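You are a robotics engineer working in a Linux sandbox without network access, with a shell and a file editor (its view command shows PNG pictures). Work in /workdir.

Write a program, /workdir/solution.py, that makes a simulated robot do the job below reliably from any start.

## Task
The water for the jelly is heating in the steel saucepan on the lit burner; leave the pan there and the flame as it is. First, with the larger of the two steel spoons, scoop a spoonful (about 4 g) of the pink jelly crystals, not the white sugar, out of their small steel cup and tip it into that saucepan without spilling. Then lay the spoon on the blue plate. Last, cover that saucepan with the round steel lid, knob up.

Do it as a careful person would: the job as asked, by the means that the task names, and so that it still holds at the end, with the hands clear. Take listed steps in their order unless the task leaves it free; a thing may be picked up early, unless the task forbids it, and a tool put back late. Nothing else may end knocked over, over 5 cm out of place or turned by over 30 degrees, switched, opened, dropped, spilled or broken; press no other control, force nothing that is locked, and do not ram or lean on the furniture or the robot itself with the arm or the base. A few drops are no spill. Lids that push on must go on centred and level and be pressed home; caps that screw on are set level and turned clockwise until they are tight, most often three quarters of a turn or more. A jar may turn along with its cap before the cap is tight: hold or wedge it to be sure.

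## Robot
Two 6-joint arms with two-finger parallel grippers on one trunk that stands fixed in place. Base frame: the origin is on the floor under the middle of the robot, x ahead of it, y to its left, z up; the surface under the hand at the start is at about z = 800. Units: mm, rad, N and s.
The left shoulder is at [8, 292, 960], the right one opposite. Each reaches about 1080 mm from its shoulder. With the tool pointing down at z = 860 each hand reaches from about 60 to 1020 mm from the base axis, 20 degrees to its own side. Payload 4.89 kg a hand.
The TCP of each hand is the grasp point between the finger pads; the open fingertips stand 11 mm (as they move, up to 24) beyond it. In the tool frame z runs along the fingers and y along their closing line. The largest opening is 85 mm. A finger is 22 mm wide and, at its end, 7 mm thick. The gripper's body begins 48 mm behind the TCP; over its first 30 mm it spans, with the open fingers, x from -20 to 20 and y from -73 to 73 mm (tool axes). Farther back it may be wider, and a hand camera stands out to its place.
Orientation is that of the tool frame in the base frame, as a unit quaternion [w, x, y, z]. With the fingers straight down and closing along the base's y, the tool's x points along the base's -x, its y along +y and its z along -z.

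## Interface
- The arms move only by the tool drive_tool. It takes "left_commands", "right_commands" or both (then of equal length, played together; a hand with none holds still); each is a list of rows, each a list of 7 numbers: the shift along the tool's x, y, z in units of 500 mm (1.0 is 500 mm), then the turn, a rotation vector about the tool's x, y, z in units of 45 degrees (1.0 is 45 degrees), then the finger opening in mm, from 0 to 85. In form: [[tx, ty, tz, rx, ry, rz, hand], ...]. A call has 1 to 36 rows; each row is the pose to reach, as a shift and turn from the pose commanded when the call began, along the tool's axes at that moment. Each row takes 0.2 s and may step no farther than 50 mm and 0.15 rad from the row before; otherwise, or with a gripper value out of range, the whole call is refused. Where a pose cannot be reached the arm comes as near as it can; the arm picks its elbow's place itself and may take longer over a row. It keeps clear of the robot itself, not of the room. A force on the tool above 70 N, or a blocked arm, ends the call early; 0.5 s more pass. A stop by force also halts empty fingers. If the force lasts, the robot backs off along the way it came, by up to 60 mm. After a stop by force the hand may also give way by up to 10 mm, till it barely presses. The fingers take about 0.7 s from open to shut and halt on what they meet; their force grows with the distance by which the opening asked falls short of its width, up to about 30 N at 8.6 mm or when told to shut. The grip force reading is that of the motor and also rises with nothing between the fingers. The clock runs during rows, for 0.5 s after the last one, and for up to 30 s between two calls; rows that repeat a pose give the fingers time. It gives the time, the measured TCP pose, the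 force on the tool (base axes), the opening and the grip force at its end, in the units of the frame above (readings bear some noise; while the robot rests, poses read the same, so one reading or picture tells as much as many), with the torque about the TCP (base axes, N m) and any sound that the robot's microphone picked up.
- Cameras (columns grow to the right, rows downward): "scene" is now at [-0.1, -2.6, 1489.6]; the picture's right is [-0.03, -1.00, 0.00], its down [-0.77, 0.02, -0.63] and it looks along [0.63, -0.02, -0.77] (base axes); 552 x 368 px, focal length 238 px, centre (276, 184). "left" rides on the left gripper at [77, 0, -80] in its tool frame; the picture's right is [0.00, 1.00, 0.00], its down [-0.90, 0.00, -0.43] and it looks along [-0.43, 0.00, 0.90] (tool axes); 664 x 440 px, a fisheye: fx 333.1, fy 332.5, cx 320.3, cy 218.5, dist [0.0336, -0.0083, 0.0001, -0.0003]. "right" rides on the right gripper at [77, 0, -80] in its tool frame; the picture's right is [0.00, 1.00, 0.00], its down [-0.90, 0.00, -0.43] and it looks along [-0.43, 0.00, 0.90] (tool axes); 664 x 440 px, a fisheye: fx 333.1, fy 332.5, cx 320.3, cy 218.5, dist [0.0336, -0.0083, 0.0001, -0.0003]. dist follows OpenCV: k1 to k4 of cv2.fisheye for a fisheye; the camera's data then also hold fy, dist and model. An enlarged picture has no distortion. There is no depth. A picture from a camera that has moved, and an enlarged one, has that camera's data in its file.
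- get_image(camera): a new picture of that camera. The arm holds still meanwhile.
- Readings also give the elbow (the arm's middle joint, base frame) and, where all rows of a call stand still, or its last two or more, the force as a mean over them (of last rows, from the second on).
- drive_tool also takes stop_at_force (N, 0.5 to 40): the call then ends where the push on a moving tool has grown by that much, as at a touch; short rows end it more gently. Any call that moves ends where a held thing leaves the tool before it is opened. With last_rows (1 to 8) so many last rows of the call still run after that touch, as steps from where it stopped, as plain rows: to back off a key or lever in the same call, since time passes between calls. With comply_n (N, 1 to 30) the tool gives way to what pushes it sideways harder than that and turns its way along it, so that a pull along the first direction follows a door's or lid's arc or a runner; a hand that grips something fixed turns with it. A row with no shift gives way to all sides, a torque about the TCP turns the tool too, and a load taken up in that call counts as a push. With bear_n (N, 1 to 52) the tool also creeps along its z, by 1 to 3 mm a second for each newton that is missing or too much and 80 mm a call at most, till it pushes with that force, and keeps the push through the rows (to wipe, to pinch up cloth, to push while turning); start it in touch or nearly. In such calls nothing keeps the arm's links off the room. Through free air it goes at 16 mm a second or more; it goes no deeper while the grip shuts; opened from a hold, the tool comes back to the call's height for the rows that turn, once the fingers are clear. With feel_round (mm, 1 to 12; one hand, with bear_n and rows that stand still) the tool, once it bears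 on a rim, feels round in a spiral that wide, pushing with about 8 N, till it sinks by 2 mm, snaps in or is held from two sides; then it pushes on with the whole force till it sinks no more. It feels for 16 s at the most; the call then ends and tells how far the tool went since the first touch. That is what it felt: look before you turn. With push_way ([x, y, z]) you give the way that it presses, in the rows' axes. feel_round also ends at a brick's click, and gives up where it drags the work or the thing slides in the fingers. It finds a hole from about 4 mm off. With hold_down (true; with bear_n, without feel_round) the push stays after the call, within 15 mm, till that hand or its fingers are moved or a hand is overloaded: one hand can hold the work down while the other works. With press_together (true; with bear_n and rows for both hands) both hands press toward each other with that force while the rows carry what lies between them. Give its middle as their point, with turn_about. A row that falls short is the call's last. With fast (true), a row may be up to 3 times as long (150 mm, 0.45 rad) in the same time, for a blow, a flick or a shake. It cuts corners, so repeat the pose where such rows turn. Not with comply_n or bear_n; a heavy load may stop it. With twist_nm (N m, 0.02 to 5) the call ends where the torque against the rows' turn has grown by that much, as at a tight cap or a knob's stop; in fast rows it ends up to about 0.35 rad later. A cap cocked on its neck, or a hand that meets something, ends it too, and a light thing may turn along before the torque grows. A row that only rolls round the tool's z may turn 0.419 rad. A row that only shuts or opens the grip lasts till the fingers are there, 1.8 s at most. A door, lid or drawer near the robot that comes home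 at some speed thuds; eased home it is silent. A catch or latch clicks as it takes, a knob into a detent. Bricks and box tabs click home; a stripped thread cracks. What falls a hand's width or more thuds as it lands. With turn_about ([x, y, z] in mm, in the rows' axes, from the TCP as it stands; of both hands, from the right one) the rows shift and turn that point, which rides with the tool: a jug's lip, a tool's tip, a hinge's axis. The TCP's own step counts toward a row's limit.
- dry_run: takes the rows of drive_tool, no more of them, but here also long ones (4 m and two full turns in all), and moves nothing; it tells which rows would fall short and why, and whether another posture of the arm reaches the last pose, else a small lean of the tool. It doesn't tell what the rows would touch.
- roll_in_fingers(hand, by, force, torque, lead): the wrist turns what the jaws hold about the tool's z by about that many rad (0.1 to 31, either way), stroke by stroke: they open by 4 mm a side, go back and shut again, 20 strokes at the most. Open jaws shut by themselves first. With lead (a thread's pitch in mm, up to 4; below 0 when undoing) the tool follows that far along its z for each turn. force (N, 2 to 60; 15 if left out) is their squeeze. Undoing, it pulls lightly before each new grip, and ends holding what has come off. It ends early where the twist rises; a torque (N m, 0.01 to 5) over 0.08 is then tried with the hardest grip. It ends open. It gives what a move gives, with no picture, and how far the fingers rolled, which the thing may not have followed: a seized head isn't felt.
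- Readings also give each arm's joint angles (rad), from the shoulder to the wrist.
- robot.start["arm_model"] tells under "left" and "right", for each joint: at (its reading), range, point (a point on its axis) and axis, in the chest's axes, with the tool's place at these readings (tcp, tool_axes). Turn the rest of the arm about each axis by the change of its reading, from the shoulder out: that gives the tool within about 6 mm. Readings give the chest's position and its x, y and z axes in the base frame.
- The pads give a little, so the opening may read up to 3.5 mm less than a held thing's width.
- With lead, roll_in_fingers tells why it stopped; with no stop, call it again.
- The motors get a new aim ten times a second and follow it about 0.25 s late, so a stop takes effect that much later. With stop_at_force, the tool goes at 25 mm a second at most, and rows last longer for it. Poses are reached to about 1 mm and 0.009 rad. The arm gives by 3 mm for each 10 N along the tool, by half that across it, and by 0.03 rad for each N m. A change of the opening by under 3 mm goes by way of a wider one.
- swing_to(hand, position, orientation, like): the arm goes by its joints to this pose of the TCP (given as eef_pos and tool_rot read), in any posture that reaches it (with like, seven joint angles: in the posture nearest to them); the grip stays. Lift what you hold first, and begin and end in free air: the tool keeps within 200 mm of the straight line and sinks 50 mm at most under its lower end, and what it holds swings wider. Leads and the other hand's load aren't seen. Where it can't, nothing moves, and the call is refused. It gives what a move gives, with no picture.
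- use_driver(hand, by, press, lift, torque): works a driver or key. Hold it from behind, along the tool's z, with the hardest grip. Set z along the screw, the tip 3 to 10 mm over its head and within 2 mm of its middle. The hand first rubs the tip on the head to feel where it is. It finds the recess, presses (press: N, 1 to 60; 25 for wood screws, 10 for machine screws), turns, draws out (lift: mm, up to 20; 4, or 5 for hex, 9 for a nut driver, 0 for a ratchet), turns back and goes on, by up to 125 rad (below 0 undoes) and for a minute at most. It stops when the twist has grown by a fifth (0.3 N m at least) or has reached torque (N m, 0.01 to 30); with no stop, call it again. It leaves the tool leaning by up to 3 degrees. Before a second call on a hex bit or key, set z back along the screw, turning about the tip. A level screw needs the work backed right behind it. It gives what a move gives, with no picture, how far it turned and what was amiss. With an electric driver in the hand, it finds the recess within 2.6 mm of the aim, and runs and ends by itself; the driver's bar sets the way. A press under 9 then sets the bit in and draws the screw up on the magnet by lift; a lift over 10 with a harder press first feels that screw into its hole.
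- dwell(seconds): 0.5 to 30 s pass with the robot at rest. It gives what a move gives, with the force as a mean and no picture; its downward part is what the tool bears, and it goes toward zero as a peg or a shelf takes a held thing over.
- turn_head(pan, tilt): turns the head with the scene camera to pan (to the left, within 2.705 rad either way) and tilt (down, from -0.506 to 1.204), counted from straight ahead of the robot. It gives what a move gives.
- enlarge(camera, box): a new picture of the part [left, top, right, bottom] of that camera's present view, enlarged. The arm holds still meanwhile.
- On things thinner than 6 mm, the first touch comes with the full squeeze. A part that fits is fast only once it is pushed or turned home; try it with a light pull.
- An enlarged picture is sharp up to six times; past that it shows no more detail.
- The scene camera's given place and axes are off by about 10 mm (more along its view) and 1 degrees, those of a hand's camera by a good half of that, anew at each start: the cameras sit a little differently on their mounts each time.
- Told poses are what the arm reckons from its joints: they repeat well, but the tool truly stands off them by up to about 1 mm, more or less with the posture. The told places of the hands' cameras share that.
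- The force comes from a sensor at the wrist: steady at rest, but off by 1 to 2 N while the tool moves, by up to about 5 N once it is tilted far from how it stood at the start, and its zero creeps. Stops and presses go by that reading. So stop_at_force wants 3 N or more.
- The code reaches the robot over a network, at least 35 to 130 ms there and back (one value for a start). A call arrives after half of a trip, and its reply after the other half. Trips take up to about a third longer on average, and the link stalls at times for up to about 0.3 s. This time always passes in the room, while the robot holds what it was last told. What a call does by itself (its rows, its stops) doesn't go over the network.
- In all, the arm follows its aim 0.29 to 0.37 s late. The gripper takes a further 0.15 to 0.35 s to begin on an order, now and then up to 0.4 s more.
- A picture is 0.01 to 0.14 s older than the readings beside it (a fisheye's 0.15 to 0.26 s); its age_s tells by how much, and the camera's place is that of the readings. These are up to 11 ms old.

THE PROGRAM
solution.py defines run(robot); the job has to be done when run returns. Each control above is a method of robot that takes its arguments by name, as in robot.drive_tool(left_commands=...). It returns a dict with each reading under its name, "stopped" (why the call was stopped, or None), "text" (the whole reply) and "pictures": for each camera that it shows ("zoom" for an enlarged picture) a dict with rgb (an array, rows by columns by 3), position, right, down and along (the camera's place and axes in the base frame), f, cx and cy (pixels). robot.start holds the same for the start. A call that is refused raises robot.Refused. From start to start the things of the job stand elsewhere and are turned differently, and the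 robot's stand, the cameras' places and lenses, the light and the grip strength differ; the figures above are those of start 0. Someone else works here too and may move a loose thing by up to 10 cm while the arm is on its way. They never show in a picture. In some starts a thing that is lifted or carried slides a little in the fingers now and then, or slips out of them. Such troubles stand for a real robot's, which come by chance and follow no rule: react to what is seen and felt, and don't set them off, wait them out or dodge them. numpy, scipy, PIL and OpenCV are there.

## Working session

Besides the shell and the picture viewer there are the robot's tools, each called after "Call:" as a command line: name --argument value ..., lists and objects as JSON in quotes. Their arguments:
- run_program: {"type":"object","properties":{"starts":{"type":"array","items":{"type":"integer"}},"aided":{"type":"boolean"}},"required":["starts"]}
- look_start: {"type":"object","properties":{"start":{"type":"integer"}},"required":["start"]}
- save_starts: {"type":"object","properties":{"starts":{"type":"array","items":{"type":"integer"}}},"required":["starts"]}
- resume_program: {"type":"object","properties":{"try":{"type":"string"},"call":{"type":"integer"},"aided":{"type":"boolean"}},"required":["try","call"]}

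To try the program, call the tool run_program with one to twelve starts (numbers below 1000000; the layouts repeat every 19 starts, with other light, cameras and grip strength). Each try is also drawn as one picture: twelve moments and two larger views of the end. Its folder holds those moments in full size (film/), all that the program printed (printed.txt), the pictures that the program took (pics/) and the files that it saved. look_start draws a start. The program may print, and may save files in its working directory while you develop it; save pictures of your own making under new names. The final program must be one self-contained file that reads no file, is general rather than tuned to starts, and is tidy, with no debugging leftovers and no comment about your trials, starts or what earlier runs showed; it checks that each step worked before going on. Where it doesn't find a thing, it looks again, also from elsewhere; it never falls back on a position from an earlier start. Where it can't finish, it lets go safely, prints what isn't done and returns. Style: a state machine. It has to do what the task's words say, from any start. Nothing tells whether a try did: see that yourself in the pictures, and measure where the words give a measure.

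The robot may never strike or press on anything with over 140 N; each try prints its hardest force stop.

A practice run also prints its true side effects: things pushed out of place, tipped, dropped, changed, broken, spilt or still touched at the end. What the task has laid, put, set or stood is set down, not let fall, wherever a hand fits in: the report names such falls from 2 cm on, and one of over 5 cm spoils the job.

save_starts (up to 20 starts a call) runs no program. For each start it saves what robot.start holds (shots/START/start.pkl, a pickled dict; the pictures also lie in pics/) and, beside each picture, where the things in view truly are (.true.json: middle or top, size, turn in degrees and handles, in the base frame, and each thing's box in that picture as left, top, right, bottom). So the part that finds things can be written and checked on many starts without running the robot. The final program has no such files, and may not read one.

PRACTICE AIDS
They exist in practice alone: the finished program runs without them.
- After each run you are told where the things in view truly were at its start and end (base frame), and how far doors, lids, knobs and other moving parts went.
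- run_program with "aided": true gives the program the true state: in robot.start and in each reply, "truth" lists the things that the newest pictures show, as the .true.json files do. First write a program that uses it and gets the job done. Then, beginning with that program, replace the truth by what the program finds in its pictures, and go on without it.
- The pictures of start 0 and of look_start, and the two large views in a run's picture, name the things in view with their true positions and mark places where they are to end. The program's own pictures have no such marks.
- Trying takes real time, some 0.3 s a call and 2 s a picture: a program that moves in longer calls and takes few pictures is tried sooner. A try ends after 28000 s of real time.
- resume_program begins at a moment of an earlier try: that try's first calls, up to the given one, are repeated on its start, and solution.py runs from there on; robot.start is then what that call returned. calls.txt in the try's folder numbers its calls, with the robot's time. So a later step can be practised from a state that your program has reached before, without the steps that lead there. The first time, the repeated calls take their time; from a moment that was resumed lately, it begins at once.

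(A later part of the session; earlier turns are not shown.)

```bash
cd /workdir && cat src/b_camera.py src/c_rims.py
```

```text
# ---------------------------------------------------------------- cameras

class Picture:
    """A picture with its camera's pose (x right, y down, z along the view)."""

    def __init__(self, data, correction):
        self.data = data
        self.rgb = np.asarray(data["rgb"], np.float32)
        self.told = shift(data["position"])
        self.told[:3, :3] = unit([data["right"], data["down"], data["along"]]).T
        self.pose = self.told @ correction

    def lightness(self):
        return np.log(self.rgb.mean(-1) + 12)

    def blueness(self):
        red, green, blue = np.moveaxis(self.rgb, -1, 0)
        return 2 * (blue - np.maximum(red, green)) / (blue + 30)

    def pixels(self, points):
        """Where base-frame points show, as (column, row)."""
        data = self.data
        x, y, z = np.moveaxis(moved(inv(self.pose), points), -1, 0)
        if data.get("model") == "fisheye":
            off_axis = np.hypot(x, y) + 1e-9
            t = np.arctan2(off_axis, z)
            scale = t * np.polyval([*data["dist"][::-1], 1], t * t) / off_axis
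        else:
            scale = 1 / np.maximum(z, 1e-3)
        return np.stack([data["cx"] + data["f"] * scale * x,
                         data["cy"] + data.get("fy", data["f"]) * scale * y], axis=-1)

    def sample(self, points, image=None):
        """The image at a grid of points, and where the grid lies within the picture."""
        uv = (self.pixels(points) - 0.5).astype(np.float32)
        inside = ((uv >= 0) & (uv <= np.array(self.rgb.shape[1::-1]) - 1)).all(-1)
        return cv2.remap(self.rgb if image is None else image, uv[..., 0], uv[..., 1],
                         cv2.INTER_LINEAR, borderMode=cv2.BORDER_REPLICATE), inside

    def rays(self, points):
        """The directions to base-frame points in the camera's own axes."""
        return unit(moved(inv(self.pose), points))

    def grain(self, point):
        """The size of a pixel at that point, in mm."""
        return np.linalg.norm(point - self.pose[:3, 3]) / self.data["f"]


class Camera:
    """A hand's camera, with the correction of its mount."""

    def __init__(self, robot, arm):
        self.robot, self.arm = robot, arm
        self.correction, self.calibrated = np.eye(4), False
        self.lens = robot.start["pictures"][arm.side]
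        self.mount = inv(arm.pose) @ Picture(self.lens, self.correction).told

    def take(self):
        reply = self.robot.get_image(camera=self.arm.side)
        return Picture(reply["pictures"][self.arm.side], self.correction)

    def close_up(self, point, radius):
        """An enlarged picture of the ball with that radius round `point`."""
        view = Picture(self.lens, self.correction)
        view.pose = self.arm.pose @ self.mount @ self.correction
        half = max(56.0, radius / view.grain(point))
        size = np.array(view.rgb.shape[1::-1])
        middle = np.clip(view.pixels(point), 20, size - 20)
        box = [*np.maximum(middle - half, 0), *np.minimum(middle + half, size)]
        reply = self.robot.enlarge(camera=self.arm.side, box=[int(round(v)) for v in box])
        return Picture(reply["pictures"]["zoom"], self.correction)

    def see_fingers(self):
        """Rays to the roots of the fingers, which must be wide open."""
        picture = self.close_up(moved(self.arm.pose, (11, 0, -12)), 72)
        return finger_roots(picture, self.arm.pose)

    def aimed(self, target, distance, yaw, slant=0.0, above=0.0):
        """The tool pose from which the camera sees `target`, `above` the picture's middle.

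        The picture's lower edge points along `yaw`; the view slants that way from plumb.
        """
        eye = frame(target, yaw, -slant) @ shift(distance * Z) @ turn(-above * Y)
        return eye @ turn(math.pi * unit(X + Y)) @ inv(self.mount)


# ---------------------------------------------------------------- round things

def on_plane(eye, rays, height):
    """Where rays, given in the axes of a camera at `eye`, come down to `height`."""
    ways = rays @ eye[:3, :3].T
    return eye[:3, 3] + ways * ((height - eye[2, 3]) / ways[:, 2:])


def peak_places(profiles, allowed):
    """For each row, the place (to a fraction of a sample) and height of its allowed peak."""
    rows = np.arange(len(profiles))
    best = np.clip(np.where(allowed, profiles, -np.inf).argmax(1), 1, profiles.shape[1] - 2)
    before, here, after = (profiles[rows, best + k] for k in (-1, 0, 1))
    nudge = 0.5 * (after - before) / np.maximum(2 * here - before - after, 1e-6)
    return best + np.clip(nudge, -1, 1), here


def trace_rim(picture, image, centre, radius, reach, spread=3.0, line=False):
    """Find a level round edge, lighter within, up to `reach` from where it is expected.

    With `line` it is a light line instead.  Returns rays to points on it and the share of
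    the round on which it shows.
    """
    angles = np.linspace(0, 2 * math.pi, 120, endpoint=False)
    ways = np.stack([np.cos(angles), np.sin(angles), 0 * angles], axis=1)
    centre, grain = np.array(centre, float), picture.grain(centre)
    for reach, spread, step in ((reach, spread, max(reach / 14, 0.7)), (2.0, 1.5, 0.4)):
        pitch = step / 2
        radii = radius + np.arange(-reach * 1.5 - spread - 4, reach * 1.5 + spread + 4, pitch)
        strip, inside = picture.sample(centre + radii[None, :, None] * ways[:, None], image)
        blur = max(0.7 * step, 0.9 * grain, 1.3 * line)
        fall = cv2.GaussianBlur(strip, (0, 1), blur / pitch)
        for _ in range(1 + line):
            fall = np.gradient(fall, pitch, axis=1) * blur
        fall *= -2.5 * inside
        offsets = np.arange(-reach, reach + step / 2, step)
        dx, dy, dr = (v.reshape(-1, 1) for v in np.meshgrid(
            offsets, offsets, np.arange(-spread, spread + step / 2, step)))
        sideways = dx * ways[:, 1] - dy * ways[:, 0]
        curve = (dx * ways[:, 0] + dy * ways[:, 1]
                 + np.sqrt(np.maximum((radius + dr) ** 2 - sideways ** 2, 0)))
        index = np.clip(np.rint((curve - radii[0]) / pitch).astype(int), 0, len(radii) - 1)
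        best = np.tanh(fall / 0.6)[np.arange(len(angles)), index].sum(1).argmax()
        places, strength = peak_places(fall, np.abs(radii - curve[best][:, None]) < 2 * step + 0.2)
        points = centre + (radii[0] + places * pitch)[:, None] * ways
        centre, radius = centre + (dx[best, 0], dy[best, 0], 0), radius + dr[best, 0]
    shows = strength > 0.1
    return picture.rays(points[shows]), shows.mean()


def rim_misfits(eye, rays, centre, radius):
    return np.linalg.norm(on_plane(eye, rays, centre[2]) - centre, axis=1) - radius


def fit_rim(picture, rays, centre, radius):
    """The middle of the level circle that the rays meet, and their median misfit."""
    def misfits(p):
        return rim_misfits(picture.pose, rays, centre + (*p, 0), radius)

    best = least_squares(misfits, np.zeros(2), loss="soft_l1", f_scale=0.5).x
    return centre + (*best, 0), np.median(np.abs(misfits(best)))


# ---------------------------------------------------------------- calibration

FINGER_ROOTS = np.array([(11, -46.8, -26.2), (11, 46.8, -26.2)])


def finger_roots(picture, tool):
    """Rays to where the light strips on the sides of the wide open fingers begin."""
    y, z = np.meshgrid(np.arange(-18, 18, 0.1), np.arange(-22, 48, 0.1))
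    found = []
    for root in FINGER_ROOTS:
        grid = moved(tool, root + np.stack([0 * y, y, z], axis=-1))
        layer = cv2.GaussianBlur(picture.sample(grid, picture.lightness())[0], (0, 0), 5)
        along, aside = (slope / (np.abs(slope) + 0.02) for slope in np.gradient(layer))
        sides = cv2.blur(np.roll(aside, 26, 1) - np.roll(aside, -26, 1), (1, 220), anchor=(0, 0))
        found.append(grid.reshape(-1, 3)[(sides + cv2.blur(along, (35, 1)))[:440].argmax()])
    return picture.rays(np.array(found))


def fit_mount(mount, roots, sights, centre, radius):
    """Fit a camera's mount to its view of the fingers and to (picture, rays) views of one rim.

    Returns the rim's middle, the mount's correction and the worst view's median misfit.
    """
    def unpack(p):
        return centre + (*(50 * p[:2]), 0), shift(8 * p[2:5]) @ turn(0.01 * p[5:])

    def misfits(p):
        middle, correction = unpack(p)
        return [rim_misfits(picture.told @ correction, rays, middle, radius)
                for picture, rays in sights]

    def residuals(p):
        seen = moved(inv(mount @ unpack(p)[1]), FINGER_ROOTS)
        astray = (seen - roots * np.linalg.norm(seen, axis=1, keepdims=True))[:, :2]
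        return np.concatenate([*misfits(p), np.tile((astray * (4, 1)).ravel(), 20), 0.5 * p])

    best = least_squares(residuals, np.zeros(8), loss="soft_l1", f_scale=0.5).x
    return (*unpack(best), max(np.median(np.abs(m)) for m in misfits(best)))
```

```bash
cd /workdir && cat src/d_find.py src/e_load.py
```

```text
# ---------------------------------------------------------------- outlines

# Along the lying spoon from its middle: place, half width and height of the upper edge.
SPOON_SHAPE = np.array([
    (-94, 1.5, 2.5), (-91, 5.0, 2.2), (-87, 6.1, 1.9), (-75, 6.1, 1.6), (-60, 5.8, 2.8),
    (-40, 5.1, 6.0), (-20, 4.1, 9.5), (0, 3.2, 13.0), (15, 2.6, 15.5), (26, 2.5, 16.5),
    (33, 3.3, 15.7), (36, 7.3, 14.3), (40, 12.0, 13.0), (45, 15.8, 12.2), (50, 18.1, 11.7),
    (56, 19.4, 11.5), (62, 19.7, 11.5), (68, 19.2, 11.5), (74, 17.8, 11.7), (80, 15.5, 11.9),
    (86, 12.3, 12.1), (91, 8.6, 12.4), (94, 5.0, 12.5), (95, 0.0, 12.5)])
KNOB, KNOB_RADIUS = np.array([0, 0, 29.0]), 15.0
PINCH, BOWL, TIP = np.array([(0, 0, 13.0), (64, 0, 11.5), (95, 0, 12.3)])


def spoon_outline(first=-95.0, last=95.0):
    """Points on the spoon's edge between two places along it, and the edge's way there."""
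    length = np.r_[0, np.cumsum(np.linalg.norm(np.diff(SPOON_SHAPE, axis=0), axis=1))]
    marks = np.arange(0.5, length[-1], 2.0)
    side = np.stack([np.interp(marks, length, column) for column in SPOON_SHAPE.T], axis=1)
    side = side[(side[:, 0] >= first) & (side[:, 0] <= last)]
    ways = unit(np.gradient(side, axis=0))
    return np.vstack([side, side * (1, -1, 1)]), np.vstack([ways, ways * (1, -1, 1)])


def lid_outline(span):
    """The same for the lid's knob and its rim, up to `span` degrees to each side."""
    rim, knob = np.radians(np.r_[-span:span:3]), np.radians(np.r_[-50:51:10, 130:231:10])
    points = [LID_RADIUS * heading(a) + LID_EDGE * Z for a in rim]
    points += [KNOB + KNOB_RADIUS * heading(a) for a in knob]
    return np.array(points), np.array([heading(a + math.pi / 2) for a in np.r_[rim, knob]])


def sharp_edges(picture):
    """Edges as vectors: size 1 if sharp, angle twice the gradient's.

    What steel mirrors is blurred, so those edges count for little.
    """
    colours = np.log(picture.rgb + 25)

    def squared_slopes(blur):
        down, right = np.gradient(cv2.GaussianBlur(colours, (0, 0), blur), axis=(0, 1))
        return ((right + 1j * down) ** 2).mean(-1)

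    fine, coarse = squared_slopes(1.0), squared_slopes(3.0)
    excess = np.sqrt(np.abs(fine)) - np.sqrt(np.abs(coarse))
    edges = fine / (np.abs(fine) + 1e-9) * np.tanh(np.maximum(excess, 0) / 0.02)
    return np.dstack([edges.real, edges.imag]).astype(np.float32)


def fit_outline(picture, outline, pose, pivot, shifts, turns, inertia=0.0):
    """Fit the outline of a thing that may be off `pose` by these shifts and turns (degrees).

    `inertia` favours the fit that moves it least.  Returns the pose and the share of the
    outline on which an edge shows.
    """
    points, ways = outline[0] - pivot, outline[1]
    pose = pose @ shift(pivot)
    edges, grain = sharp_edges(picture), picture.grain(moved(pose, points.mean(0)))
    swings = np.cross(np.eye(3)[:, None], points)
    levers = np.r_[1, 1, 1, np.sqrt((swings ** 2).sum(-1).mean(-1))]
    reach, gone, step = np.r_[shifts, np.radians(turns)] * levers, np.zeros(6), 1.0
    while np.prod(2 * np.ceil(reach / step) + 1) > 50000:
        step *= 1.1
    while True:
        axes = [np.linspace(-r, r, 2 * math.ceil(r / step - 1e-6) + 1) for r in reach]
        trials = np.stack(np.meshgrid(*axes), axis=-1).reshape(-1, 6) / levers
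        along = (picture.pixels(moved(pose, points + ways))
                 - picture.pixels(moved(pose, points))) @ (1, 1j)
        across = -(along / np.abs(along)) ** 2
        blur = max(0.6 * step / grain, 0.8)
        soft = cv2.GaussianBlur(edges, (0, 0), blur) * math.hypot(1, blur)
        found = []
        for some in np.array_split(trials, len(trials) // 1000 + 1):
            turned = points @ Rotation.from_rotvec(some[:, 3:]).as_matrix().transpose(0, 2, 1)
            found.append(picture.sample(moved(pose, turned + some[:, None, :3]), soft)[0])
        found = np.concatenate(found)
        agree = np.minimum(found[..., 0] * across.real + found[..., 1] * across.imag, 1)
        best = (agree.mean(1) - inertia * np.linalg.norm((gone + trials) * levers, axis=1)).argmax()
        pose, gone = pose @ shift(trials[best, :3]) @ turn(trials[best, 3:]), gone + trials[best]
        if step < 0.4:
            return pose @ shift(-pivot), (agree[best] > 0.25).mean()
        step /= 2
        reach = np.minimum(reach, step * int(20000 ** (1 / np.count_nonzero(reach)) / 2))


def fit_lying_spoon(picture, pose, reach, outline):
    """The spoon, lying within `reach` of `pose`.  If it lies askew, the pose it has upright."""
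    upright, share = fit_outline(picture, outline, pose, 0 * Z, (reach, reach, 0),
                                 (0, 0, 0.45 * reach + 1.3))
    askew, askew_share = fit_outline(picture, outline, upright, 0 * Z, (2, 4, 0), (19, 0, 2))
    offset = inv(upright) @ askew
    print("lying roll", np.degrees(rotvec(offset)[0]).round(), round(share, 2), round(askew_share, 2), end=" ")  # DEBUG
    if abs(rotvec(offset)[0]) > rad(7) and askew_share > share + 0.05:
        return upright @ frame(offset[:3, 3] * (1, 1, 0), yaw_of(offset)), askew_share
    return upright, share


def fit_held_spoon(picture, pose):
    """The spoon, which may have slid or turned from `pose` in the fingers."""
    return fit_outline(picture, spoon_outline(29), pose, PINCH, (14, 0, 7), (11, 15, 3), 0.008)


def fit_held_lid(picture, pose):
    """The lid, which may have slid or swung from `pose` in the fingers."""
    return fit_outline(picture, lid_outline(96), pose, KNOB, (10, 1.5, 11), (22, 18, 0))


def fit_seated_lid(picture, pose):
    """The lid on the pan, where it may lie off `pose` or askew."""
    return fit_outline(picture, lid_outline(180), pose, 0 * Z, (16, 16, 0), (12, 12, 0))


# ---------------------------------------------------------------- searching the counter

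class Overview:
    """A picture laid out as a map of the room; every finder gives (score, where)."""

    CELL = 2.0

    def __init__(self, picture, low, high):
        self.picture = picture
        xs, ys = (np.arange(a, b, self.CELL) for a, b in zip(low, high))
        self.grid = np.stack(np.broadcast_arrays(xs[None, :], ys[:, None], 0.0), axis=-1)
        self.light = picture.lightness()

    def layer(self, image, height):
        shrink = self.CELL / self.picture.grain(self.grid.mean((0, 1)) + height * Z)
        if shrink > 1.5:
            image = cv2.GaussianBlur(image, (0, 0), 0.4 * shrink)
        return self.picture.sample(self.grid + height * Z, image)

    def kernel_axes(self, reach):
        span = np.arange(-math.ceil(reach / self.CELL), math.ceil(reach / self.CELL) + 1)
        return np.meshgrid(span * self.CELL, span * self.CELL)

    @staticmethod
    def mean_under(layer, weights, total=None):
        weights = (weights / (np.sum(weights) if total is None else total)).astype(np.float32)
        return cv2.filter2D(layer.astype(np.float32), -1, weights, borderType=cv2.BORDER_CONSTANT)

    def disc(self, image, height, radius, hole=-1.0):
        distance = np.hypot(*self.kernel_axes(radius))
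        layer, inside = self.layer(image, height)
        return self.mean_under(layer * inside, (distance <= radius) & (distance > hole))

    def ring(self, image, height, radius, line=False):
        """How far round each place an edge, lighter within (or a light line), runs."""
        layer, inside = self.layer(image, height)
        slope_y, slope_x = np.gradient(cv2.GaussianBlur(layer, (0, 0), 0.9))
        x, y = self.kernel_axes(radius + 6)
        angle, band = np.arctan2(y, x), np.exp(-0.5 * ((np.hypot(x, y) - radius) / 1.8) ** 2)
        if line:
            along = np.gradient(slope_x, axis=1), np.gradient(slope_y, axis=0)
            field = 2 * (along[0] - along[1] + 2j * np.gradient(slope_x, axis=0))
            field, angle = field * (along[0] + along[1] < 0), 2 * angle
        else:
            field = slope_x + 1j * slope_y
        field = -field / (np.abs(field) + 0.05) * inside
        return (self.mean_under(field.real, band * np.cos(angle), band.sum())
                + self.mean_under(field.imag, band * np.sin(angle), band.sum())).clip(0)

    def best(self, scores, height):
        row, column = np.unravel_index(scores.argmax(), scores.shape)
        return float(scores[row, column]), self.grid[row, column] + height * Z

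    def at(self, layer, points):
        cells = np.rint((points - self.grid[0, 0])[:, 1::-1] / self.CELL).astype(int)
        return layer[tuple(np.clip(cells, 0, np.array(layer.shape) - 1).T)]

    def clutter(self):
        """Where an edge shows within a finger's width, or nothing shows at all."""
        layer, inside = self.layer(self.light, COUNTER)
        edges = np.hypot(*np.gradient(cv2.GaussianBlur(layer, (0, 0), 1.5))) > 0.06
        return self.mean_under(edges | ~inside, np.hypot(*self.kernel_axes(24)) < 24) > 0.03

    def plate(self):
        blue, height = self.picture.blueness(), COUNTER + PLATE_HEIGHT
        filled = self.disc((blue > 0.4).astype(np.float32), height, PLATE_RADIUS - 12)
        return self.best(self.ring(blue, height, PLATE_RADIUS) * filled, COUNTER)

    def cup(self):
        red, green, blue = np.moveaxis(cv2.GaussianBlur(self.picture.rgb, (0, 0), 1.0), -1, 0)
        pink = np.clip(((red - green) / (red + 20) - 0.03) / 0.1, 0, 1) * (blue > 0.8 * green)
        filled = self.disc(pink, COUNTER + 28, 24)
        return self.best(self.ring(self.light, COUNTER + CUP_HEIGHT, CUP_RADIUS) * filled, COUNTER)

    def lid(self):
        top = COUNTER + LID_HEIGHT - 3
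        knob = self.disc(self.light, top, 40, 24) - self.disc(self.light, top, 11)
        rim = self.ring(self.light, COUNTER + LID_EDGE, LID_RADIUS)
        return self.best(rim * np.clip(0.3 + knob / 0.4, 0, 1), COUNTER)

    def pan(self):
        blue = self.picture.blueness()
        bright = self.picture.rgb[..., 2] > 90
        tongues = cv2.morphologyEx(((blue > 0.55) & bright).astype(np.float32), cv2.MORPH_TOPHAT,
                                   np.ones((15, 15), np.uint8))
        flame = self.disc(tongues, PAN_RIM - 82, 95, 40)
        rim = self.ring(self.light, PAN_RIM, PAN_RADIUS, line=True)
        return self.best(rim * np.clip(flame / 0.04, 0, 1), PAN_RIM)

    def spoon(self):
        """Every part of the large spoon must be lighter than what lies on both sides of it."""
        layer, inside = self.layer(self.light, COUNTER + 10)
        x, y = self.kernel_axes(104)
        found = (0.0, None)
        for yaw in np.radians(np.arange(0, 360, 4.0)):
            cos, sin = math.cos(yaw), math.sin(yaw)
            along, aside = x * cos + y * sin, y * cos - x * sin
            half = np.interp(along, SPOON_SHAPE[:, 0], SPOON_SHAPE[:, 1])
            contrasts = []
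            for first, last in ((-92, -50), (-50, -10), (-10, 28), (40, 92)):
                part = (along > first) & (along <= last)
                core = part & (np.abs(aside) <= np.maximum(half - 1, 2))
                flanks = [part & (s * aside > half + 3) & (s * aside < half + 9) for s in (-1, 1)]
                contrasts.append(np.minimum(*[self.mean_under(
                    layer, core / core.sum() - flank / flank.sum(), 1.0) for flank in flanks]))
            contrasts = np.tanh(np.array(contrasts) / 0.8)
            score, place = self.best((contrasts.min(0) + contrasts.mean(0)) / 2 * inside, COUNTER)
            if score > found[0]:
                found = (score, frame(place, yaw))
        return found


# ---------------------------------------------------------------- the spoonful

def spoonful(picture, spoon):
    """The grams of crystals in the level spoon, from how much of the bowl's keel they cover.

    Crystals are pink and have sharp edges that run every way; their mirror images do not.
    """
    x, y = np.meshgrid(np.arange(40, 97, 0.2), np.arange(-12, 12, 0.2))
    colours = picture.sample(moved(spoon, np.stack([x, y, 0 * x + 8.5], axis=-1)))[0]
    light = np.log(colours.mean(-1) + 25)
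    fine, coarse = (np.array(np.gradient(cv2.GaussianBlur(light, (0, 0), blur))) for blur in (0.8, 2.4))
    sharp = np.tanh(np.maximum(np.hypot(*fine) - np.hypot(*coarse), 0) / 0.2)
    way = 2 * np.arctan2(*fine)
    total, *aligned = (cv2.GaussianBlur(sharp * part, (0, 0), 7) for part in (1, np.cos(way), np.sin(way)))
    facets = total - np.hypot(*aligned)
    red, green, _ = np.moveaxis(cv2.GaussianBlur(colours, (0, 0), 5), -1, 0)
    keel = (np.abs(y) < np.minimum(8, 0.8 * (97 - x))) & (x > 44) & (x < 93)
    keel &= red - green > 0.02 * (red + 20)
    full = max(np.median(facets[(np.abs(y) < 8) & (np.abs(x - 63) < 7)]), 0.06)
    area = 0.04 * np.clip(5 * facets[keel] / full - 1.7, 0, 1).sum()
    return 4.0 * (area / 536) ** 1.75
```

```bash
cd /workdir && sed -n 1,360p src/f_job.py
```

```text
# ---------------------------------------------------------------- the job

POUR, LAY, COVER = "tip the crystals into the pan", "lay the spoon on the plate", "cover the pan"
WANTED_GRAMS, TRACE_GRAMS = 4.0, 0.3
MOST_VISITS, MOST_FAILURES = 24, 8

# The spoon and the lid as spheres (x, y, z, radius) in their own frames.
SPOON_SPHERES = np.array([(-88, 0, 2, 7), (-68, 0, 2, 7), (-45, 0, 5, 7), (12, 0, 14, 5),
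                          (28, 0, 15, 5), (46, 0, 8, 11), (62, 9, 7, 11), (62, -9, 7, 11),
                          (76, 5, 7, 11), (76, -5, 7, 11), (88, 0, 9, 8)], float)
LID_SPHERES = np.array([(*(70 * heading(a)[:2]), 6, 10) for a in np.radians(range(0, 360, 20))])
LEAN, PAD_CORNER = rad(40), (-11, 0, 24)
HEADINGS = np.radians(np.arange(-180, 180, 10))

# The scoop: the tip's place ahead of the cup's middle, its height, and the spoon's dip.
SCOOP = ((-5, 52, 55), (-5, 29, 55), (-2, 15, 52), (9, 8, 44), (21, 8, 40), (25, 14, 40),
         (25, 36, 40), (12, 42, 40))

# The pour: the same over the pan's middle and rim, and the spoon's roll.
TIPPING = ((25, 70, 0, 0), (18, 28, 12, 0), (8, 12, 35, 35), (8, 8, 48, 85))

LEAST_SCORE = {"cup": 0.35, "plate": 0.3, "lid": 0.5, "spoon": 0.55}

Pinch = namedtuple("Pinch", "merit opening way_out")


def spoon_grasp(lean=LEAN, along=0.0):
    """The tool's pose in the lying spoon's frame, the pads' corners just over the counter.

    Just behind the neck is the best place: it tapers little and lies high, near the balance point.
    """
    pads_end = (PINCH[0] + 4 + along + 7 * math.sin(lean), 0, 1 + 11 * abs(math.sin(lean)))
    return shift(pads_end) @ leaning_tool(lean) @ shift(-24 * Z)


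def pinched(grasp):
    """Where along the spoon the pads first meet it in that grasp, and its width there."""
    along = moved(grasp, 24 * Z)[0] - 9
    return along, 2 * np.interp(along, SPOON_SHAPE[:, 0], SPOON_SHAPE[:, 1])


def lid_grasp():
    """The tool's pose in the lid's frame, the knob's head between the pads."""
    return shift(KNOB) @ leaning_tool(LEAN) @ shift((1.5, 0, -13))


def on_plate(place, yaw):
    """The pose of the spoon where it lies across the plate."""
    return frame((*place[:2], COUNTER + 13), yaw, rad(2.5))


def plumb(x, y, z):
    return frame((x, y, z)) @ turn(math.pi * Y)


class Job:
    """The state machine: each state is a method that returns the next one."""

    def __init__(self, robot):
        self.robot, self.room = robot, Room()
        self.right, self.left = (Arm(robot, side, self.room) for side in ("right", "left"))
        self.cameras = {arm: Camera(robot, arm) for arm in (self.right, self.left)}
        self.todo = [POUR, LAY, COVER]
        self.overview = self.spoon = self.spot = self.grasp = self.bowl_picture = None
        self.scoop_yaw = self.pour_way = None
        self.aside, self.depth, self.shed_dip = 0.0, 0.0, 48.4
        self.loaded = self.weighed = False
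        self.visits, self.failures = Counter(), Counter()

    def work(self):
        state = self.survey
        while state is not None:
            self.visits[state] += 1
            if self.visits[state] > MOST_VISITS:
                state = self.give_up
            try:
                print(f"[{state.__name__}]", end=" ")  # DEBUG
                state = state()
            except (Trouble, ValueError, self.robot.Refused) as trouble:
                print(f"{state.__name__}: {trouble}")
                self.failures[state] += 1
                if state == self.give_up:
                    break
                state = self.recover if self.failures[state] < MOST_FAILURES else self.give_up
        print("Not done: " + "; ".join(self.todo) if self.todo else "Done.")

    def resume(self):
        """Go on with the first thing that is not done."""
        if LAY in self.todo:
            self.park(self.left)
            if not self.cameras[self.right].calibrated:
                return self.calibrate_right
            if self.right.held is None:
                laid = POUR not in self.todo and self.off_plate() < 40
                return self.check_spoon if laid else self.take_spoon
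            return self.go_to_cup if POUR in self.todo else self.lay_spoon
        self.park(self.right)
        if COVER in self.todo:
            return self.take_lid if self.cameras[self.left].calibrated else self.calibrate_left
        self.park(self.left)
        return None

    # ---- looking

    def park(self, arm):
        side = 1 if arm is self.left else -1
        arm.travel(*(plumb(x, side * y, 1250) for x, y in ((340, 600), (380, 500), (450, 500))))

    def look(self, arm, target, distance, yaws=(0, 30, -30, 60, -60), slant=6, above=12):
        """Aim the arm's camera at `target` from the first of these sides that it can get to."""
        camera = self.cameras[arm]
        arm.travel(*(camera.aimed(target, distance + farther, rad(yaw), rad(slant + more), rad(above))
                     for more, farther in ((0, 0), (15, 0), (-15, 0), (15, 80), (30, 80))
                     for yaw in yaws))
        return camera

    def measure(self, camera, name, centre, reach):
        """The middle of the cup's, plate's, lid's or pan's rim, expected near `centre`."""
        radius = {"cup": CUP_RADIUS, "plate": PLATE_RADIUS, "lid": LID_RADIUS, "pan": PAN_RADIUS}[name]
        picture = camera.close_up(centre, radius + reach + 10)
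        image = picture.blueness() if name == "plate" else picture.lightness()
        rays, share = trace_rim(picture, image, centre, radius, reach, 2.0, line=name == "pan")
        print("measure", name, round(share, 2), end=" ")  # DEBUG
        if share < 0.4:
            raise Trouble(f"the {name} is not where it was")
        found, misfit = fit_rim(picture, rays, centre, radius)
        print(found.round(1), (found - centre).round(1), round(misfit, 2))  # DEBUG
        if misfit > 1.8:
            raise Trouble(f"the {name}'s rim does not show clearly")
        return found

    def measure_standing(self, camera, name, reach):
        rim = {"cup": CUP_HEIGHT, "plate": PLATE_HEIGHT, "lid": LID_EDGE}[name] * Z
        setattr(self.room, name, self.measure(camera, name, getattr(self.room, name) + rim, reach) - rim)

    def measure_pan(self, arm):
        side = 1 if arm is self.right else -1
        camera = self.look(arm, self.room.pan, 330, (side * 22, side * 10, side * 35), 32)
        self.room.pan = self.measure(camera, "pan", self.room.pan, 26)

    def overviews(self):
        """Maps of the counter from one place after another.  A hand that holds stays put."""
        if self.right.held is not None:
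            x, y, _ = self.right.pose[:3, 3]
            yield Overview(self.cameras[self.right].take(), (230, y - 400), (840, y + 400))
        for count, (arm, x, y) in enumerate((
                (self.right, 480, -160), (self.left, 480, 330), (self.right, 600, -20),
                (self.left, 600, 450), (self.right, 420, -380), (self.left, 400, 100))):
            other = self.left if arm is self.right else self.right
            if arm.held is None:
                if other.held is None and (count >= 2 or arm.route(plumb(x, y, 1260)) is None):
                    self.park(other)
                if arm.route(plumb(x, y, 1260)) is not None:
                    arm.travel(plumb(x, y, 1260))
                    view = Overview(self.cameras[arm].take(), (230, y - 560), (840, y + 560))
                    if count == 0 or self.overview is None:
                        self.overview = view
                    yield view

    def survey(self):
        """Find the loose things from above, from more places if need be."""
        wanted = ["cup", "plate", "lid"] + ["spoon"] * (LAY in self.todo)
        if self.right.held is not None:
            wanted = ["cup" if POUR in self.todo else "plate"]
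        found = {name: (0.0, None) for name in wanted}
        for count, view in enumerate(self.overviews(), 1):
            for name in wanted:
                found[name] = max(found[name], getattr(view, name)(), key=lambda f: f[0])
            doubtful = [name for name in wanted if found[name][0] < 1.2 * LEAST_SCORE[name]]
            if not doubtful and count >= min(2, len(wanted)):
                break
        print({n: (round(f[0], 2), (f[1][:2, 3] if n == "spoon" else f[1][:2]).round()) for n, f in found.items()})  # DEBUG
        for name, (score, place) in found.items():
            if score >= LEAST_SCORE[name]:
                setattr(self if name == "spoon" else self.room, name, place)
            elif name == "lid" and self.visits[self.cover]:
                return self.check_lid
            else:
                raise Trouble(f"the {name} is not to be seen")
        if "spoon" in found and self.off_plate() < 70:
            self.spoon = on_plate(self.spoon[:3, 3], yaw_of(self.spoon))
        return self.find_pan if self.room.pan is None else self.resume

    def find_pan(self):
        """The pan is the one with the flame round it."""
        self.park(self.left)
        for y, yaw in ((0, 15), (-150, 0), (150, 30)):
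            camera = self.look(self.right, np.array([860.0, y, 950]), 500, (yaw, 0), 40, 10)
            score, place = Overview(camera.take(), (600, y - 450), (1150, y + 450)).pan()
            print("pan", round(score, 2), place)  # DEBUG
            if score > 0.35:
                self.room.pan = place
                return self.resume
        raise Trouble("no pan on a lit burner is to be seen")

    def calibrate(self, arm, centre, radius, views):
        """Fit the camera's mount to views of one round edge; returns the edge's middle."""
        sights, arm.opening = [], 85.0
        for view in views:
            camera = self.look(arm, centre, *view)
            picture = camera.close_up(centre, radius + 32)
            rays, share = trace_rim(picture, picture.lightness(), centre, radius, 26, 5)
            print("view", round(share, 2), end=" ")  # DEBUG
            if share < 0.5:
                raise Trouble("the thing looked at is not where it was")
            sights.append((picture, rays))
        centre, correction, misfit = fit_mount(camera.mount, camera.see_fingers(), sights, centre, radius)
        print("calibrated", centre.round(1), correction[:3, 3].round(1), round(misfit, 2))  # DEBUG
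        if misfit > 0.9:
            raise Trouble("the views do not agree")
        camera.correction = correction
        return centre

    def calibrate_right(self):
        rim = CUP_HEIGHT * Z
        self.room.cup = self.calibrate(self.right, self.room.cup + rim, CUP_RADIUS, (
            (400, (30, 0), 15, 15), (210, (-60, -80, -40), 10, 10),
            (210, (120, 100, 140), 10, 10), (210, (30, 0, 60), 25, 20))) - rim
        self.measure_pan(self.right)
        self.cameras[self.right].calibrated = True
        return self.take_spoon

    def calibrate_left(self):
        rim = LID_EDGE * Z
        self.room.lid = self.calibrate(self.left, self.room.lid + rim, LID_RADIUS, (
            (420, (0, -30), 10, 15), (260, (90, 70, 110), 10, 12),
            (260, (-90, -70, -110), 10, 12), (260, (0, -30, 30), 35, 15))) - rim
        self.measure_pan(self.left)
        self.cameras[self.left].calibrated = True
        return self.take_lid

    # ---- taking the spoon

    def see_lying_spoon(self, reach, first=-95.0, last=95.0):
        """Measure where the spoon lies by the part of it between these two places."""
        middle = moved(self.spoon, ((first + last) / 2, 0, 8))
        picture = self.cameras[self.right].close_up(middle, (last - first) / 2 + reach + 22)
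        pose, share = fit_lying_spoon(picture, self.spoon, reach, spoon_outline(first, last))
        print("spoon", pose[:3, 3].round(1), np.degrees(rotvec(pose))[2].round(1), round(share, 2))  # DEBUG
        keep("lying", picture, self.right, pose)  # DEBUG
        if share < 0.68:
            raise Trouble("the spoon is not where it was")
        self.spoon = pose

    def plan_pinch(self, lying, grasp, least=1.5):
        """The clearest way to that grasp of the lying spoon and back up, or None."""
        arm, down, best = self.right, lying @ grasp, None
        load, width = carried(SPOON_SPHERES, inv(grasp)), pinched(grasp)[1]
        under = ("counter", "plate") if lying[2, 3] > COUNTER + 5 else ("counter",)
        if arm.clearance(down, under, width + 8, slack=0.04) < least:
            return None
        for back in (0, 25, 50, -30):
            way_out = [lying @ shift(step) @ grasp
                       for step in ((0, 0, 0), (0, 0, 5), (-back, 0, 8), (-back, 0, 45))]
            leaving = arm.clearance(straight(way_out[1:], 12), under, width + 1, load)
            for opening in (width + 17, width + 8):
                coming = arm.clearance(straight([way_out[-1], down], 12), under, opening)
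                merit = min(coming, 8) + min(leaving, 8) - 0.02 * abs(back) + 0.05 * opening
                if coming >= least and leaving >= min(least, 0) - 4 and (not best or merit > best.merit):
                    best = Pinch(merit, opening, way_out)
        return best

    def can_pinch(self, lying, grasp, least):
        pinch = self.plan_pinch(lying, grasp, least)
        return pinch is not None and self.right.route(pinch.way_out[-1], pinch.opening) is not None

    def free_spots(self):
        """Bare patches of the counter where the spoon can be taken from behind, nearest first."""
        clutter, here = self.overview.clutter(), moved(self.spoon, SPOON_SPHERES[:, :3])
        for _, dx, dy, spin in sorted(
                (math.hypot(dx, dy) / 60 + abs(spin), dx, dy, spin) for spin in HEADINGS[::2]
                for dx in range(-150, 151, 25) for dy in range(-150, 151, 25)):
            spot = frame((*(self.spoon[:2, 3] + (dx, dy)), COUNTER), yaw_of(self.spoon) + spin)
            there = moved(spot, SPOON_SPHERES[:, :3])
            elsewhere = rod_distance(there, here[0], here[-1]) > 55
            if (there[:, 0].min() > self.room.pan[0] - 480
                    and not (self.overview.at(clutter, there) & elsewhere).any()
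                    and self.room.distance(np.vstack([there, there + 45 * Z]), ("counter",)).min() > 35
                    and self.right.merit([spot @ spoon_grasp()], ("counter",), 24, least=10) > 1
                    and self.can_pinch(spot, spoon_grasp(), 10)):
                yield spot

    def plan_pickup(self):
        """A grasp for the spoon, if there is one, and where to lay it if that won't do to scoop."""
        for along in (0, 10, -12):
            if self.can_pinch(self.spoon, spoon_grasp(LEAN, along), 2.5):
                return spoon_grasp(LEAN, along), None
        spots = list(itertools.islice(self.free_spots(), 12))
        places = [*itertools.product((0, 10, -12, 18, -27), (0, math.pi)), (58, math.pi),
                  *itertools.product((-41, -55), (0, math.pi))]
        for (along, spin), lean in itertools.product(places, (25, 10, -5, 40, -20, -35)):
            grasp = spoon_grasp(rad(lean), along) @ turn(spin * Z)
            if self.can_pinch(self.spoon, grasp, 2.5):
                for spot in spots:
                    if self.plan_pinch(spot, grasp, 8):
                        return grasp, spot
        return None, None

    def take_spoon(self):
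        """Pinch the handle exactly between the pads: a push from one side would roll it."""
        arm = self.right
        camera = self.look(arm, moved(self.spoon, PINCH), 300)
        self.see_lying_spoon(20)
        if rod_distance(self.room.cup, *moved(self.spoon, SPOON_SPHERES[[0, -1], :3])) < 100:
            self.measure_standing(camera, "cup", 20)
        grasp, self.spot = self.plan_pickup()
        if grasp is None:
            return self.drag_spoon
        pinch, facing_bowl = self.plan_pinch(self.spoon, grasp), grasp[0, 0] > 0
        along, width = pinched(grasp)
        arm.travel(pinch.way_out[-1], opening=pinch.opening)
        for reach in (6, 3):
            self.see_lying_spoon(reach, *((along - 10, 95) if facing_bowl else (-95, along + 20)))
            down = self.spoon @ grasp @ shift(self.aside * Y)
            print("aside", (inv(arm.pose) @ down)[1, 3].round(2))  # DEBUG
            if reach == 6:
                arm.move(down @ inv(pinch.way_out[0]) @ pinch.way_out[-1])
            if arm.feel(down, 6):
                print("touched", arm.pose[:3, 3] - down[:3, 3])  # DEBUG
                if gap(arm.pose, down)[0] > 4:
                    raise Trouble("something is in the fingers' way")
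                arm.move(shift(Z) @ arm.pose)
        print("reached", (inv(arm.pose) @ down)[:3, 3].round(2))  # DEBUG
        arm.grip(0)
        print("gripped", np.degrees(math.asin(grasp[0, 2])).round(), facing_bowl, arm.width, arm.force)  # DEBUG
        if not max(3, width - 6) < arm.width < width + 6:
            arm.grip(pinch.opening)
            raise Trouble("the fingers missed the spoon")
        arm.hold(inv(grasp), SPOON_SPHERES)
        arm.came_from, self.grasp = self.spoon, grasp
        arm.move(*(down @ inv(pinch.way_out[0]) @ pose for pose in pinch.way_out[1:]), step=15)
        arm.check_hold()
        if not (facing_bowl and self.see_spoon_in_hand()) or self.spot is not None:
            return self.relay_spoon
        if self.fit_to_scoop(min(7 + self.visits[self.take_spoon], 12)):
            return self.resume
        self.aside = np.clip(self.aside - 8 * rotvec(grasp @ arm.held)[0], -2, 2)
        return self.relay_spoon

    def plan_drag(self):
        """The path on which the shut fingertips, set into the bowl, draw the spoon free."""
        arm = self.right
        holds = [shift(BOWL - 6 * Z) @ turn(spin * Z) @ leaning_tool(rad(lean)) @ shift(-24 * Z)
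                 for lean in (0, 20) for spin in HEADINGS[::3]]
        for spot in itertools.islice(self.free_spots(), 40):
            way = straight([self.spoon, spot], 6, 0.04)
            gaps = [self.room.distance(moved(pose, SPOON_SPHERES[:, :3]), ("counter",)).min()
                    for pose in way]
            if min(gaps) > min(gaps[0] - 2, 12):
                for path in (way @ hold for hold in holds):
                    hover = shift(50 * Z) @ path[0]
                    if (arm.merit([hover, *path], ("counter",), 0, least=2)
                            and arm.route(hover, 0) is not None):
                        return path, spot
        raise Trouble("no room to get at the spoon")

    def drag_spoon(self):
        """Draw the spoon out of a place that is too tight for the fingers."""
```

```bash
cd /workdir && sed -n 360,700p src/f_job.py
```

```text
        """Draw the spoon out of a place that is too tight for the fingers."""
        arm, (path, spot) = self.right, self.plan_drag()
        arm.travel(shift(50 * Z) @ path[0], opening=0)
        if not arm.feel(shift(-4 * Z) @ path[0], 4) or gap(arm.pose, path[0])[0] > 12:
            raise Trouble("the fingertips missed the spoon's bowl")
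        print("dragging", (arm.pose - path[0])[:3, 3].round(1), arm.force, spot[:2, 3], np.degrees(yaw_of(spot)))  # DEBUG
        arm.run(shift((arm.pose[2, 3] - path[0][2, 3] - 1.5) * Z) @ path)
        print("dragged", arm.force)  # DEBUG
        arm.rise(60)
        arm.grip(15)
        self.spoon = spot
        return self.take_spoon

    def see_spoon_in_hand(self):
        """Measure how the spoon sits in the fingers.  Tells whether that could be seen."""
        arm = self.right
        arm.check_hold()
        before = arm.pose @ arm.held
        self.bowl_picture = self.cameras[arm].close_up(moved(before, (55, 0, 12)), 62)
        pose, share = fit_held_spoon(self.bowl_picture, before)
        e = self.grasp @ inv(arm.pose) @ pose  # DEBUG
        print("in hand", (moved(e, PINCH) - PINCH).round(1), np.degrees(rotvec(e)).round(), round(share, 2), arm.width)  # DEBUG
        keep("bowl", self.bowl_picture, arm, pose)  # DEBUG
        if share > 0.55:
            arm.hold(inv(arm.pose) @ pose, SPOON_SPHERES)
        return share > 0.55

    def fit_to_scoop(self, most_roll=14):
        """Whether the spoon sits nearly as it was meant to, and well within the pads."""
        roll, pitch, _ = np.degrees(np.abs(rotvec(self.grasp @ self.right.held)))
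        along, _, height = moved(inv(self.right.held), PAD_CORNER)
        bite = np.interp(along, SPOON_SHAPE[:, 0], SPOON_SHAPE[:, 2]) - height
        print("bite", round(bite, 1), round(along, 1))  # DEBUG
        least_bite = max(6.5 - 0.5 * self.visits[self.unload], 4)
        return roll < most_roll and pitch < 15 and bite > least_bite and -25 < along < 20

    def relay_spoon(self):
        """Lay the spoon down where it can be taken from behind."""
        spot = self.spoon if self.spot is None else self.spot
        self.right.set_down(self.right.holding(spot), spot @ self.grasp)
        self.spoon, self.spot = spot, None
        return self.take_spoon

    # ---- the spoonful

    def over_cup(self, yaw, ahead, height, dip, point=TIP, roll=0):
        place = self.room.cup + ahead * heading(yaw) + height * Z
        return self.right.holding(frame(place, yaw, rad(dip), rad(roll)), point)

    def waiting_pose(self, yaw):
        return self.over_cup(yaw, -45, 75, 0, BOWL)

    def lowered_pose(self, yaw):
        return self.over_cup(yaw, 12, 50, 22)

    def scoop_poses(self, yaw):
        return [self.over_cup(yaw, ahead, height - self.depth * (height < 25), dip)
                for ahead, height, dip in SCOOP]

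    def settle_poses(self, yaw):
        return [self.lowered_pose(yaw), *(self.over_cup(yaw, 0, height, dip, BOWL)
                                          for height, dip in ((62, 0), (76, -17), (76, 0)))]

    def pour_poses(self, yaw, side):
        return [self.right.holding(frame(self.room.pan + ahead * heading(yaw) + height * Z,
                                         yaw, rad(dip), side * rad(roll)), TIP)
                for ahead, height, dip, roll in TIPPING]

    def carry_path(self, start, goal):
        """A clear path for the level, loaded spoon; None if there is none."""
        for right, back in itertools.product((0, 100), (0, 60, 120, 200)):
            aside = shift((-back, -right, 0)) @ start
            top = shift((goal[2, 3] - start[2, 3]) * Z) @ aside
            path = straight([start, shift(15 * Z) @ aside, top, goal], 22, 0.06)
            if self.right.clearance(path, ("cup",)) > 10:
                return path
        return None

    def plan_transfer(self):
        """The headings for scooping and pouring, and the way to roll, with most room to spare."""
        arm = self.right
        scoops = [(arm.merit([self.waiting_pose(yaw), self.lowered_pose(yaw), *self.scoop_poses(yaw),
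                              *self.settle_poses(yaw)], ("cup", "counter"), least=2), yaw)
                  for yaw in HEADINGS]
        pours = [(arm.merit(self.pour_poses(yaw, side), ("pan",)), yaw, side)
                 for yaw in HEADINGS for side in (1, -1)]
        pairs = sorted(((a + b - 0.2 * abs(wrap(scoop - pour)), scoop, pour, side)
                        for a, scoop in scoops if a for b, pour, side in pours if b), reverse=True)
        for _, scoop, pour, side in pairs[:80]:
            if self.carry_path(self.settle_poses(scoop)[-1], self.pour_poses(pour, side)[0]) is not None:
                return scoop, (pour, side)
        raise Trouble("no way from the cup to the pan")

    def go_to_cup(self):
        """Bring the level spoon to the cup and see exactly where that stands."""
        self.scoop_yaw, self.pour_way = self.plan_transfer()
        self.right.travel(self.waiting_pose(self.scoop_yaw))
        self.measure_standing(self.cameras[self.right], "cup", 20)
        return self.scoop if self.see_spoon_in_hand() and self.fit_to_scoop() else self.unload

    def unload(self):
        """Let the crystals run back into the cup, so that the spoon can be taken afresh."""
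        arm, yaw = self.right, self.scoop_yaw
        for _ in range(3):
            if self.loaded:
                ways = [[self.lowered_pose(yaw), self.over_cup(yaw, 8, 43, 50),
                         self.over_cup(yaw, 5, 42, dip, roll=roll)]
                        for dip, roll in ((70, 0), (58, 40), (58, -40))]
                way = max(ways, key=lambda poses: arm.merit(poses, ("cup", "counter")))
                arm.move(*way, *way[1::-1], *self.settle_poses(yaw)[1:], step=10, angle=0.07)
                self.loaded = self.see_spoonful() > TRACE_GRAMS
        arm.move(self.waiting_pose(yaw))
        self.spot = next(self.free_spots(), None)
        return self.relay_spoon

    def scoop(self):
        """Draw the bowl through the crystals."""
        arm, yaw = self.right, self.scoop_yaw
        arm.move(self.lowered_pose(yaw), self.scoop_poses(yaw)[0], step=12, angle=0.09)
        self.measure_standing(self.cameras[arm], "cup", 6)
        self.see_spoon_in_hand()
        if not self.fit_to_scoop():
            return self.unload
        self.loaded = True
        stopped = arm.follow(straight([arm.pose, *self.scoop_poses(yaw)], 4, 0.05), stop_at_force=12)
        if stopped:
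            raise Trouble(f"the spoon caught in the cup: {stopped}")
        return self.shed

    def shed(self):
        """Tilt the spoon in the cup till the top of the heap rolls back; let the rest settle."""
        arm, yaw = self.right, self.scoop_yaw
        arm.move(self.over_cup(yaw, 10, 42, self.shed_dip), step=8, angle=0.04)
        arm.move(*self.settle_poses(yaw), step=8, angle=0.08)
        return self.weigh

    def see_spoonful(self):
        self.see_spoon_in_hand()
        grams = spoonful(self.bowl_picture, self.right.pose @ self.right.held)
        print("spoonful", round(grams, 2), self.depth, round(self.shed_dip, 1))  # DEBUG
        return grams

    def weigh(self):
        """Judge the spoonful by eye; too much is shed, too little is scooped afresh."""
        excess = self.see_spoonful() - WANTED_GRAMS
        if not self.fit_to_scoop():
            return self.unload
        self.weighed = abs(excess) < min(0.42 + 0.07 * self.visits[self.weigh], 1.1)
        if self.weighed:
            return self.pour
        self.shed_dip += np.clip(1.2 * excess, -2, 2)
        if excess > 0:
            self.right.move(self.lowered_pose(self.scoop_yaw), step=12, angle=0.09)
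            return self.shed
        self.depth = min(self.depth + 0.6, 3)
        return self.scoop

    def pour(self):
        """Carry the spoon level to the pan, turn it over low in the pan, and see it empty."""
        arm = self.right
        path = self.carry_path(arm.pose, self.pour_poses(*self.pour_way)[0])
        if path is None:
            raise Trouble("no way from here to the pan")
        arm.run(path)
        self.room.pan = self.measure(self.cameras[arm], "pan", self.room.pan, 14)
        if self.see_spoonful() < WANTED_GRAMS / 2 and not self.failures[self.pour]:
            self.weighed = False
            raise Trouble("the crystals did not stay in the spoon")
        for _ in range(3):
            poses = self.pour_poses(*self.pour_way)
            arm.move(*poses[1:], step=10, angle=0.09)
            self.robot.dwell(seconds=0.5)
            arm.move(*poses[-2::-1])
            if self.see_spoonful() < TRACE_GRAMS:
                self.loaded = self.weighed = False
                self.todo.remove(POUR)
                return self.lay_spoon
        raise Trouble("crystals stay in the spoon")

    # ---- putting the spoon away

    def lay_spoon(self):
        """Lay the spoon across the plate's middle."""
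        arm, camera = self.right, self.cameras[self.right]

        def laid(yaw):
            return arm.holding(on_plate(self.room.plate, yaw))

        now = yaw_of(arm.pose @ arm.held)
        merit, yaw = max((arm.merit([shift(110 * Z) @ laid(yaw), laid(yaw)], ("plate", "counter"), 30)
                          * (1 - 0.05 * abs(wrap(yaw - now))), yaw) for yaw in HEADINGS)
        if not merit:
            raise Trouble("no room to lay the spoon on the plate")
        arm.travel(shift(110 * Z) @ laid(yaw))
        self.measure_standing(camera, "plate", 26)
        self.see_spoon_in_hand()
        self.spoon = on_plate(self.room.plate, yaw)
        arm.set_down(laid(yaw))
        return self.check_spoon

    def off_plate(self):
        return np.linalg.norm((self.spoon[:3, 3] - self.room.plate)[:2])

    def check_spoon(self):
        """See the spoon lie on the plate."""
        camera = self.look(self.right, self.room.plate, 300)
        self.measure_standing(camera, "plate", 14)
        self.see_lying_spoon(14)
        if self.off_plate() > 40:
            return self.take_spoon
        self.todo.remove(LAY)
        return self.resume

    # ---- the lid

    def take_lid(self):
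        """Take the lid by its knob, with the hand leaning so that it reaches the pan."""
        arm, camera = self.left, self.cameras[self.left]

        def way(yaw):
            down = frame(self.room.lid, yaw) @ lid_grasp()
            return [shift(70 * Z) @ down, down]

        merit, yaw = max((arm.merit(way(yaw), ("lid", "counter"), 55) * (1 - 0.05 * abs(yaw + 0.5)), yaw)
                         for yaw in HEADINGS)
        if not merit:
            raise Trouble("no room to grasp the lid")
        arm.travel(way(yaw)[0], opening=55)
        self.measure_standing(camera, "lid", 20)
        hover, down = way(yaw)
        arm.move(hover, shift(25 * Z) @ down)
        if arm.feel(down, 6):
            raise Trouble("something is in the fingers' way")
        arm.grip(0)
        print("gripped", np.degrees(yaw), arm.width, arm.force)  # DEBUG
        if not 22 < arm.width < 34:
            arm.grip(55)
            raise Trouble("the fingers missed the knob")
        arm.hold(inv(lid_grasp()), LID_SPHERES)
        arm.came_from, self.room.lid = frame(self.room.lid, yaw), None
        arm.move(shift(10 * Z) @ down, shift(45 * Z) @ down, step=12)
        self.see_lid_in_hand()
        slid = lid_grasp() @ arm.held
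        firm = np.linalg.norm(moved(slid, KNOB) - KNOB) < 4.5 and abs(rotvec(slid)[0]) < rad(7)
        return self.cover if firm else self.put_lid_back

    def see_lid_in_hand(self):
        """Measure how the lid hangs in the fingers, which keep its knob between them."""
        arm = self.left
        arm.check_hold()
        picture = self.cameras[arm].take()
        pose, share = fit_held_lid(picture, arm.pose @ arm.held)
        held = inv(arm.pose) @ pose
        e = lid_grasp() @ held  # DEBUG
        print("lid in hand", (moved(e, KNOB) - KNOB).round(1), np.degrees(rotvec(e)).round(1), round(share, 2), arm.width)  # DEBUG
        keep("lid", picture, arm, pose)  # DEBUG
        if share < 0.55:
            raise Trouble("the lid is not in the fingers as it was")
        arm.hold(shift(-moved(held, KNOB)[1] * Y) @ held, LID_SPHERES)

    def put_lid_back(self):
        """Set the lid down where it was, to take it afresh."""
        spot = self.left.came_from
        self.left.set_down(self.left.holding(spot), spot @ lid_grasp())
        self.room.lid = spot[:3, 3]
        return self.take_lid

    def cover(self):
        """Set the lid level on the pan's rim."""
        arm = self.left

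        def seated(yaw):
            return arm.holding(frame(self.room.pan, yaw))

        def merit(yaw):
            return arm.merit([shift(55 * Z) @ seated(yaw), seated(yaw)], ("pan", "handle"))

        yaw = max(HEADINGS, key=merit)
        print("cover", merit(yaw), np.degrees(yaw))  # DEBUG
        if not merit(yaw):
            raise Trouble("no room to set the lid on the pan")
        arm.travel(shift(55 * Z) @ seated(yaw))
        for height in (16, 9):
            self.see_lid_in_hand()
            if not merit(yaw):
                return self.cover
            arm.move(shift(height * Z) @ seated(yaw), step=15)
        arm.lower(shift(-12 * Z) @ seated(yaw), step=2.0)
        return self.check_lid

    def check_lid(self):
        """See the lid lie level in the middle of the pan, or else take it again."""
        self.room.lid = self.room.pan - LID_SEAT * Z
        camera = self.look(self.left, self.room.pan, 300, (-22, -10, -35), 25)
        picture = camera.close_up(self.room.lid, LID_RADIUS + 30)
        pose, share = fit_seated_lid(picture, shift(self.room.lid))
        keep("seated", picture, self.left, pose)  # DEBUG
        print("seated", (pose[:3, 3] - self.room.pan).round(1), np.degrees(rotvec(pose)).round(1), round(share, 2))  # DEBUG
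        if share < 0.5:
            self.room.lid = None
            raise Trouble("the lid is not on the pan")
        self.room.lid = pose[:3, 3]
        if np.linalg.norm((self.room.lid - self.room.pan)[:2]) > 5 or pose[2, 2] < math.cos(rad(5)):
            return self.take_lid
        self.todo.remove(COVER)
        return self.resume

    # ---- when something goes wrong

    def recover(self):
        """See what the hands still hold, lift them clear, and take up the work again."""
        reply = self.robot.dwell(seconds=0.5)
        for arm in (self.right, self.left):
            arm.read(reply)
            if arm.width < 1:
                arm.grip(15)
                arm.let_go()
            if arm.clearance(arm.pose, slack=-1) < 30:
                arm.rise(50)
        if self.right.held is None:
            self.loaded = self.weighed = False
        if self.left.held is not None:
            return self.put_lid_back
        return self.pour if self.weighed else self.survey

    def give_up(self):
        """Put back what the hands hold and take them out of the way."""
        for arm in (self.right, self.left):
            if arm.held is not None:
                spots = [arm.came_from, *(on_plate(self.room.plate, yaw) for yaw in HEADINGS)]
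                arm.set_down(*map(arm.holding, spots))
        for arm in (self.right, self.left):
            self.park(arm)


def run(robot):
    Job(robot).work()
```

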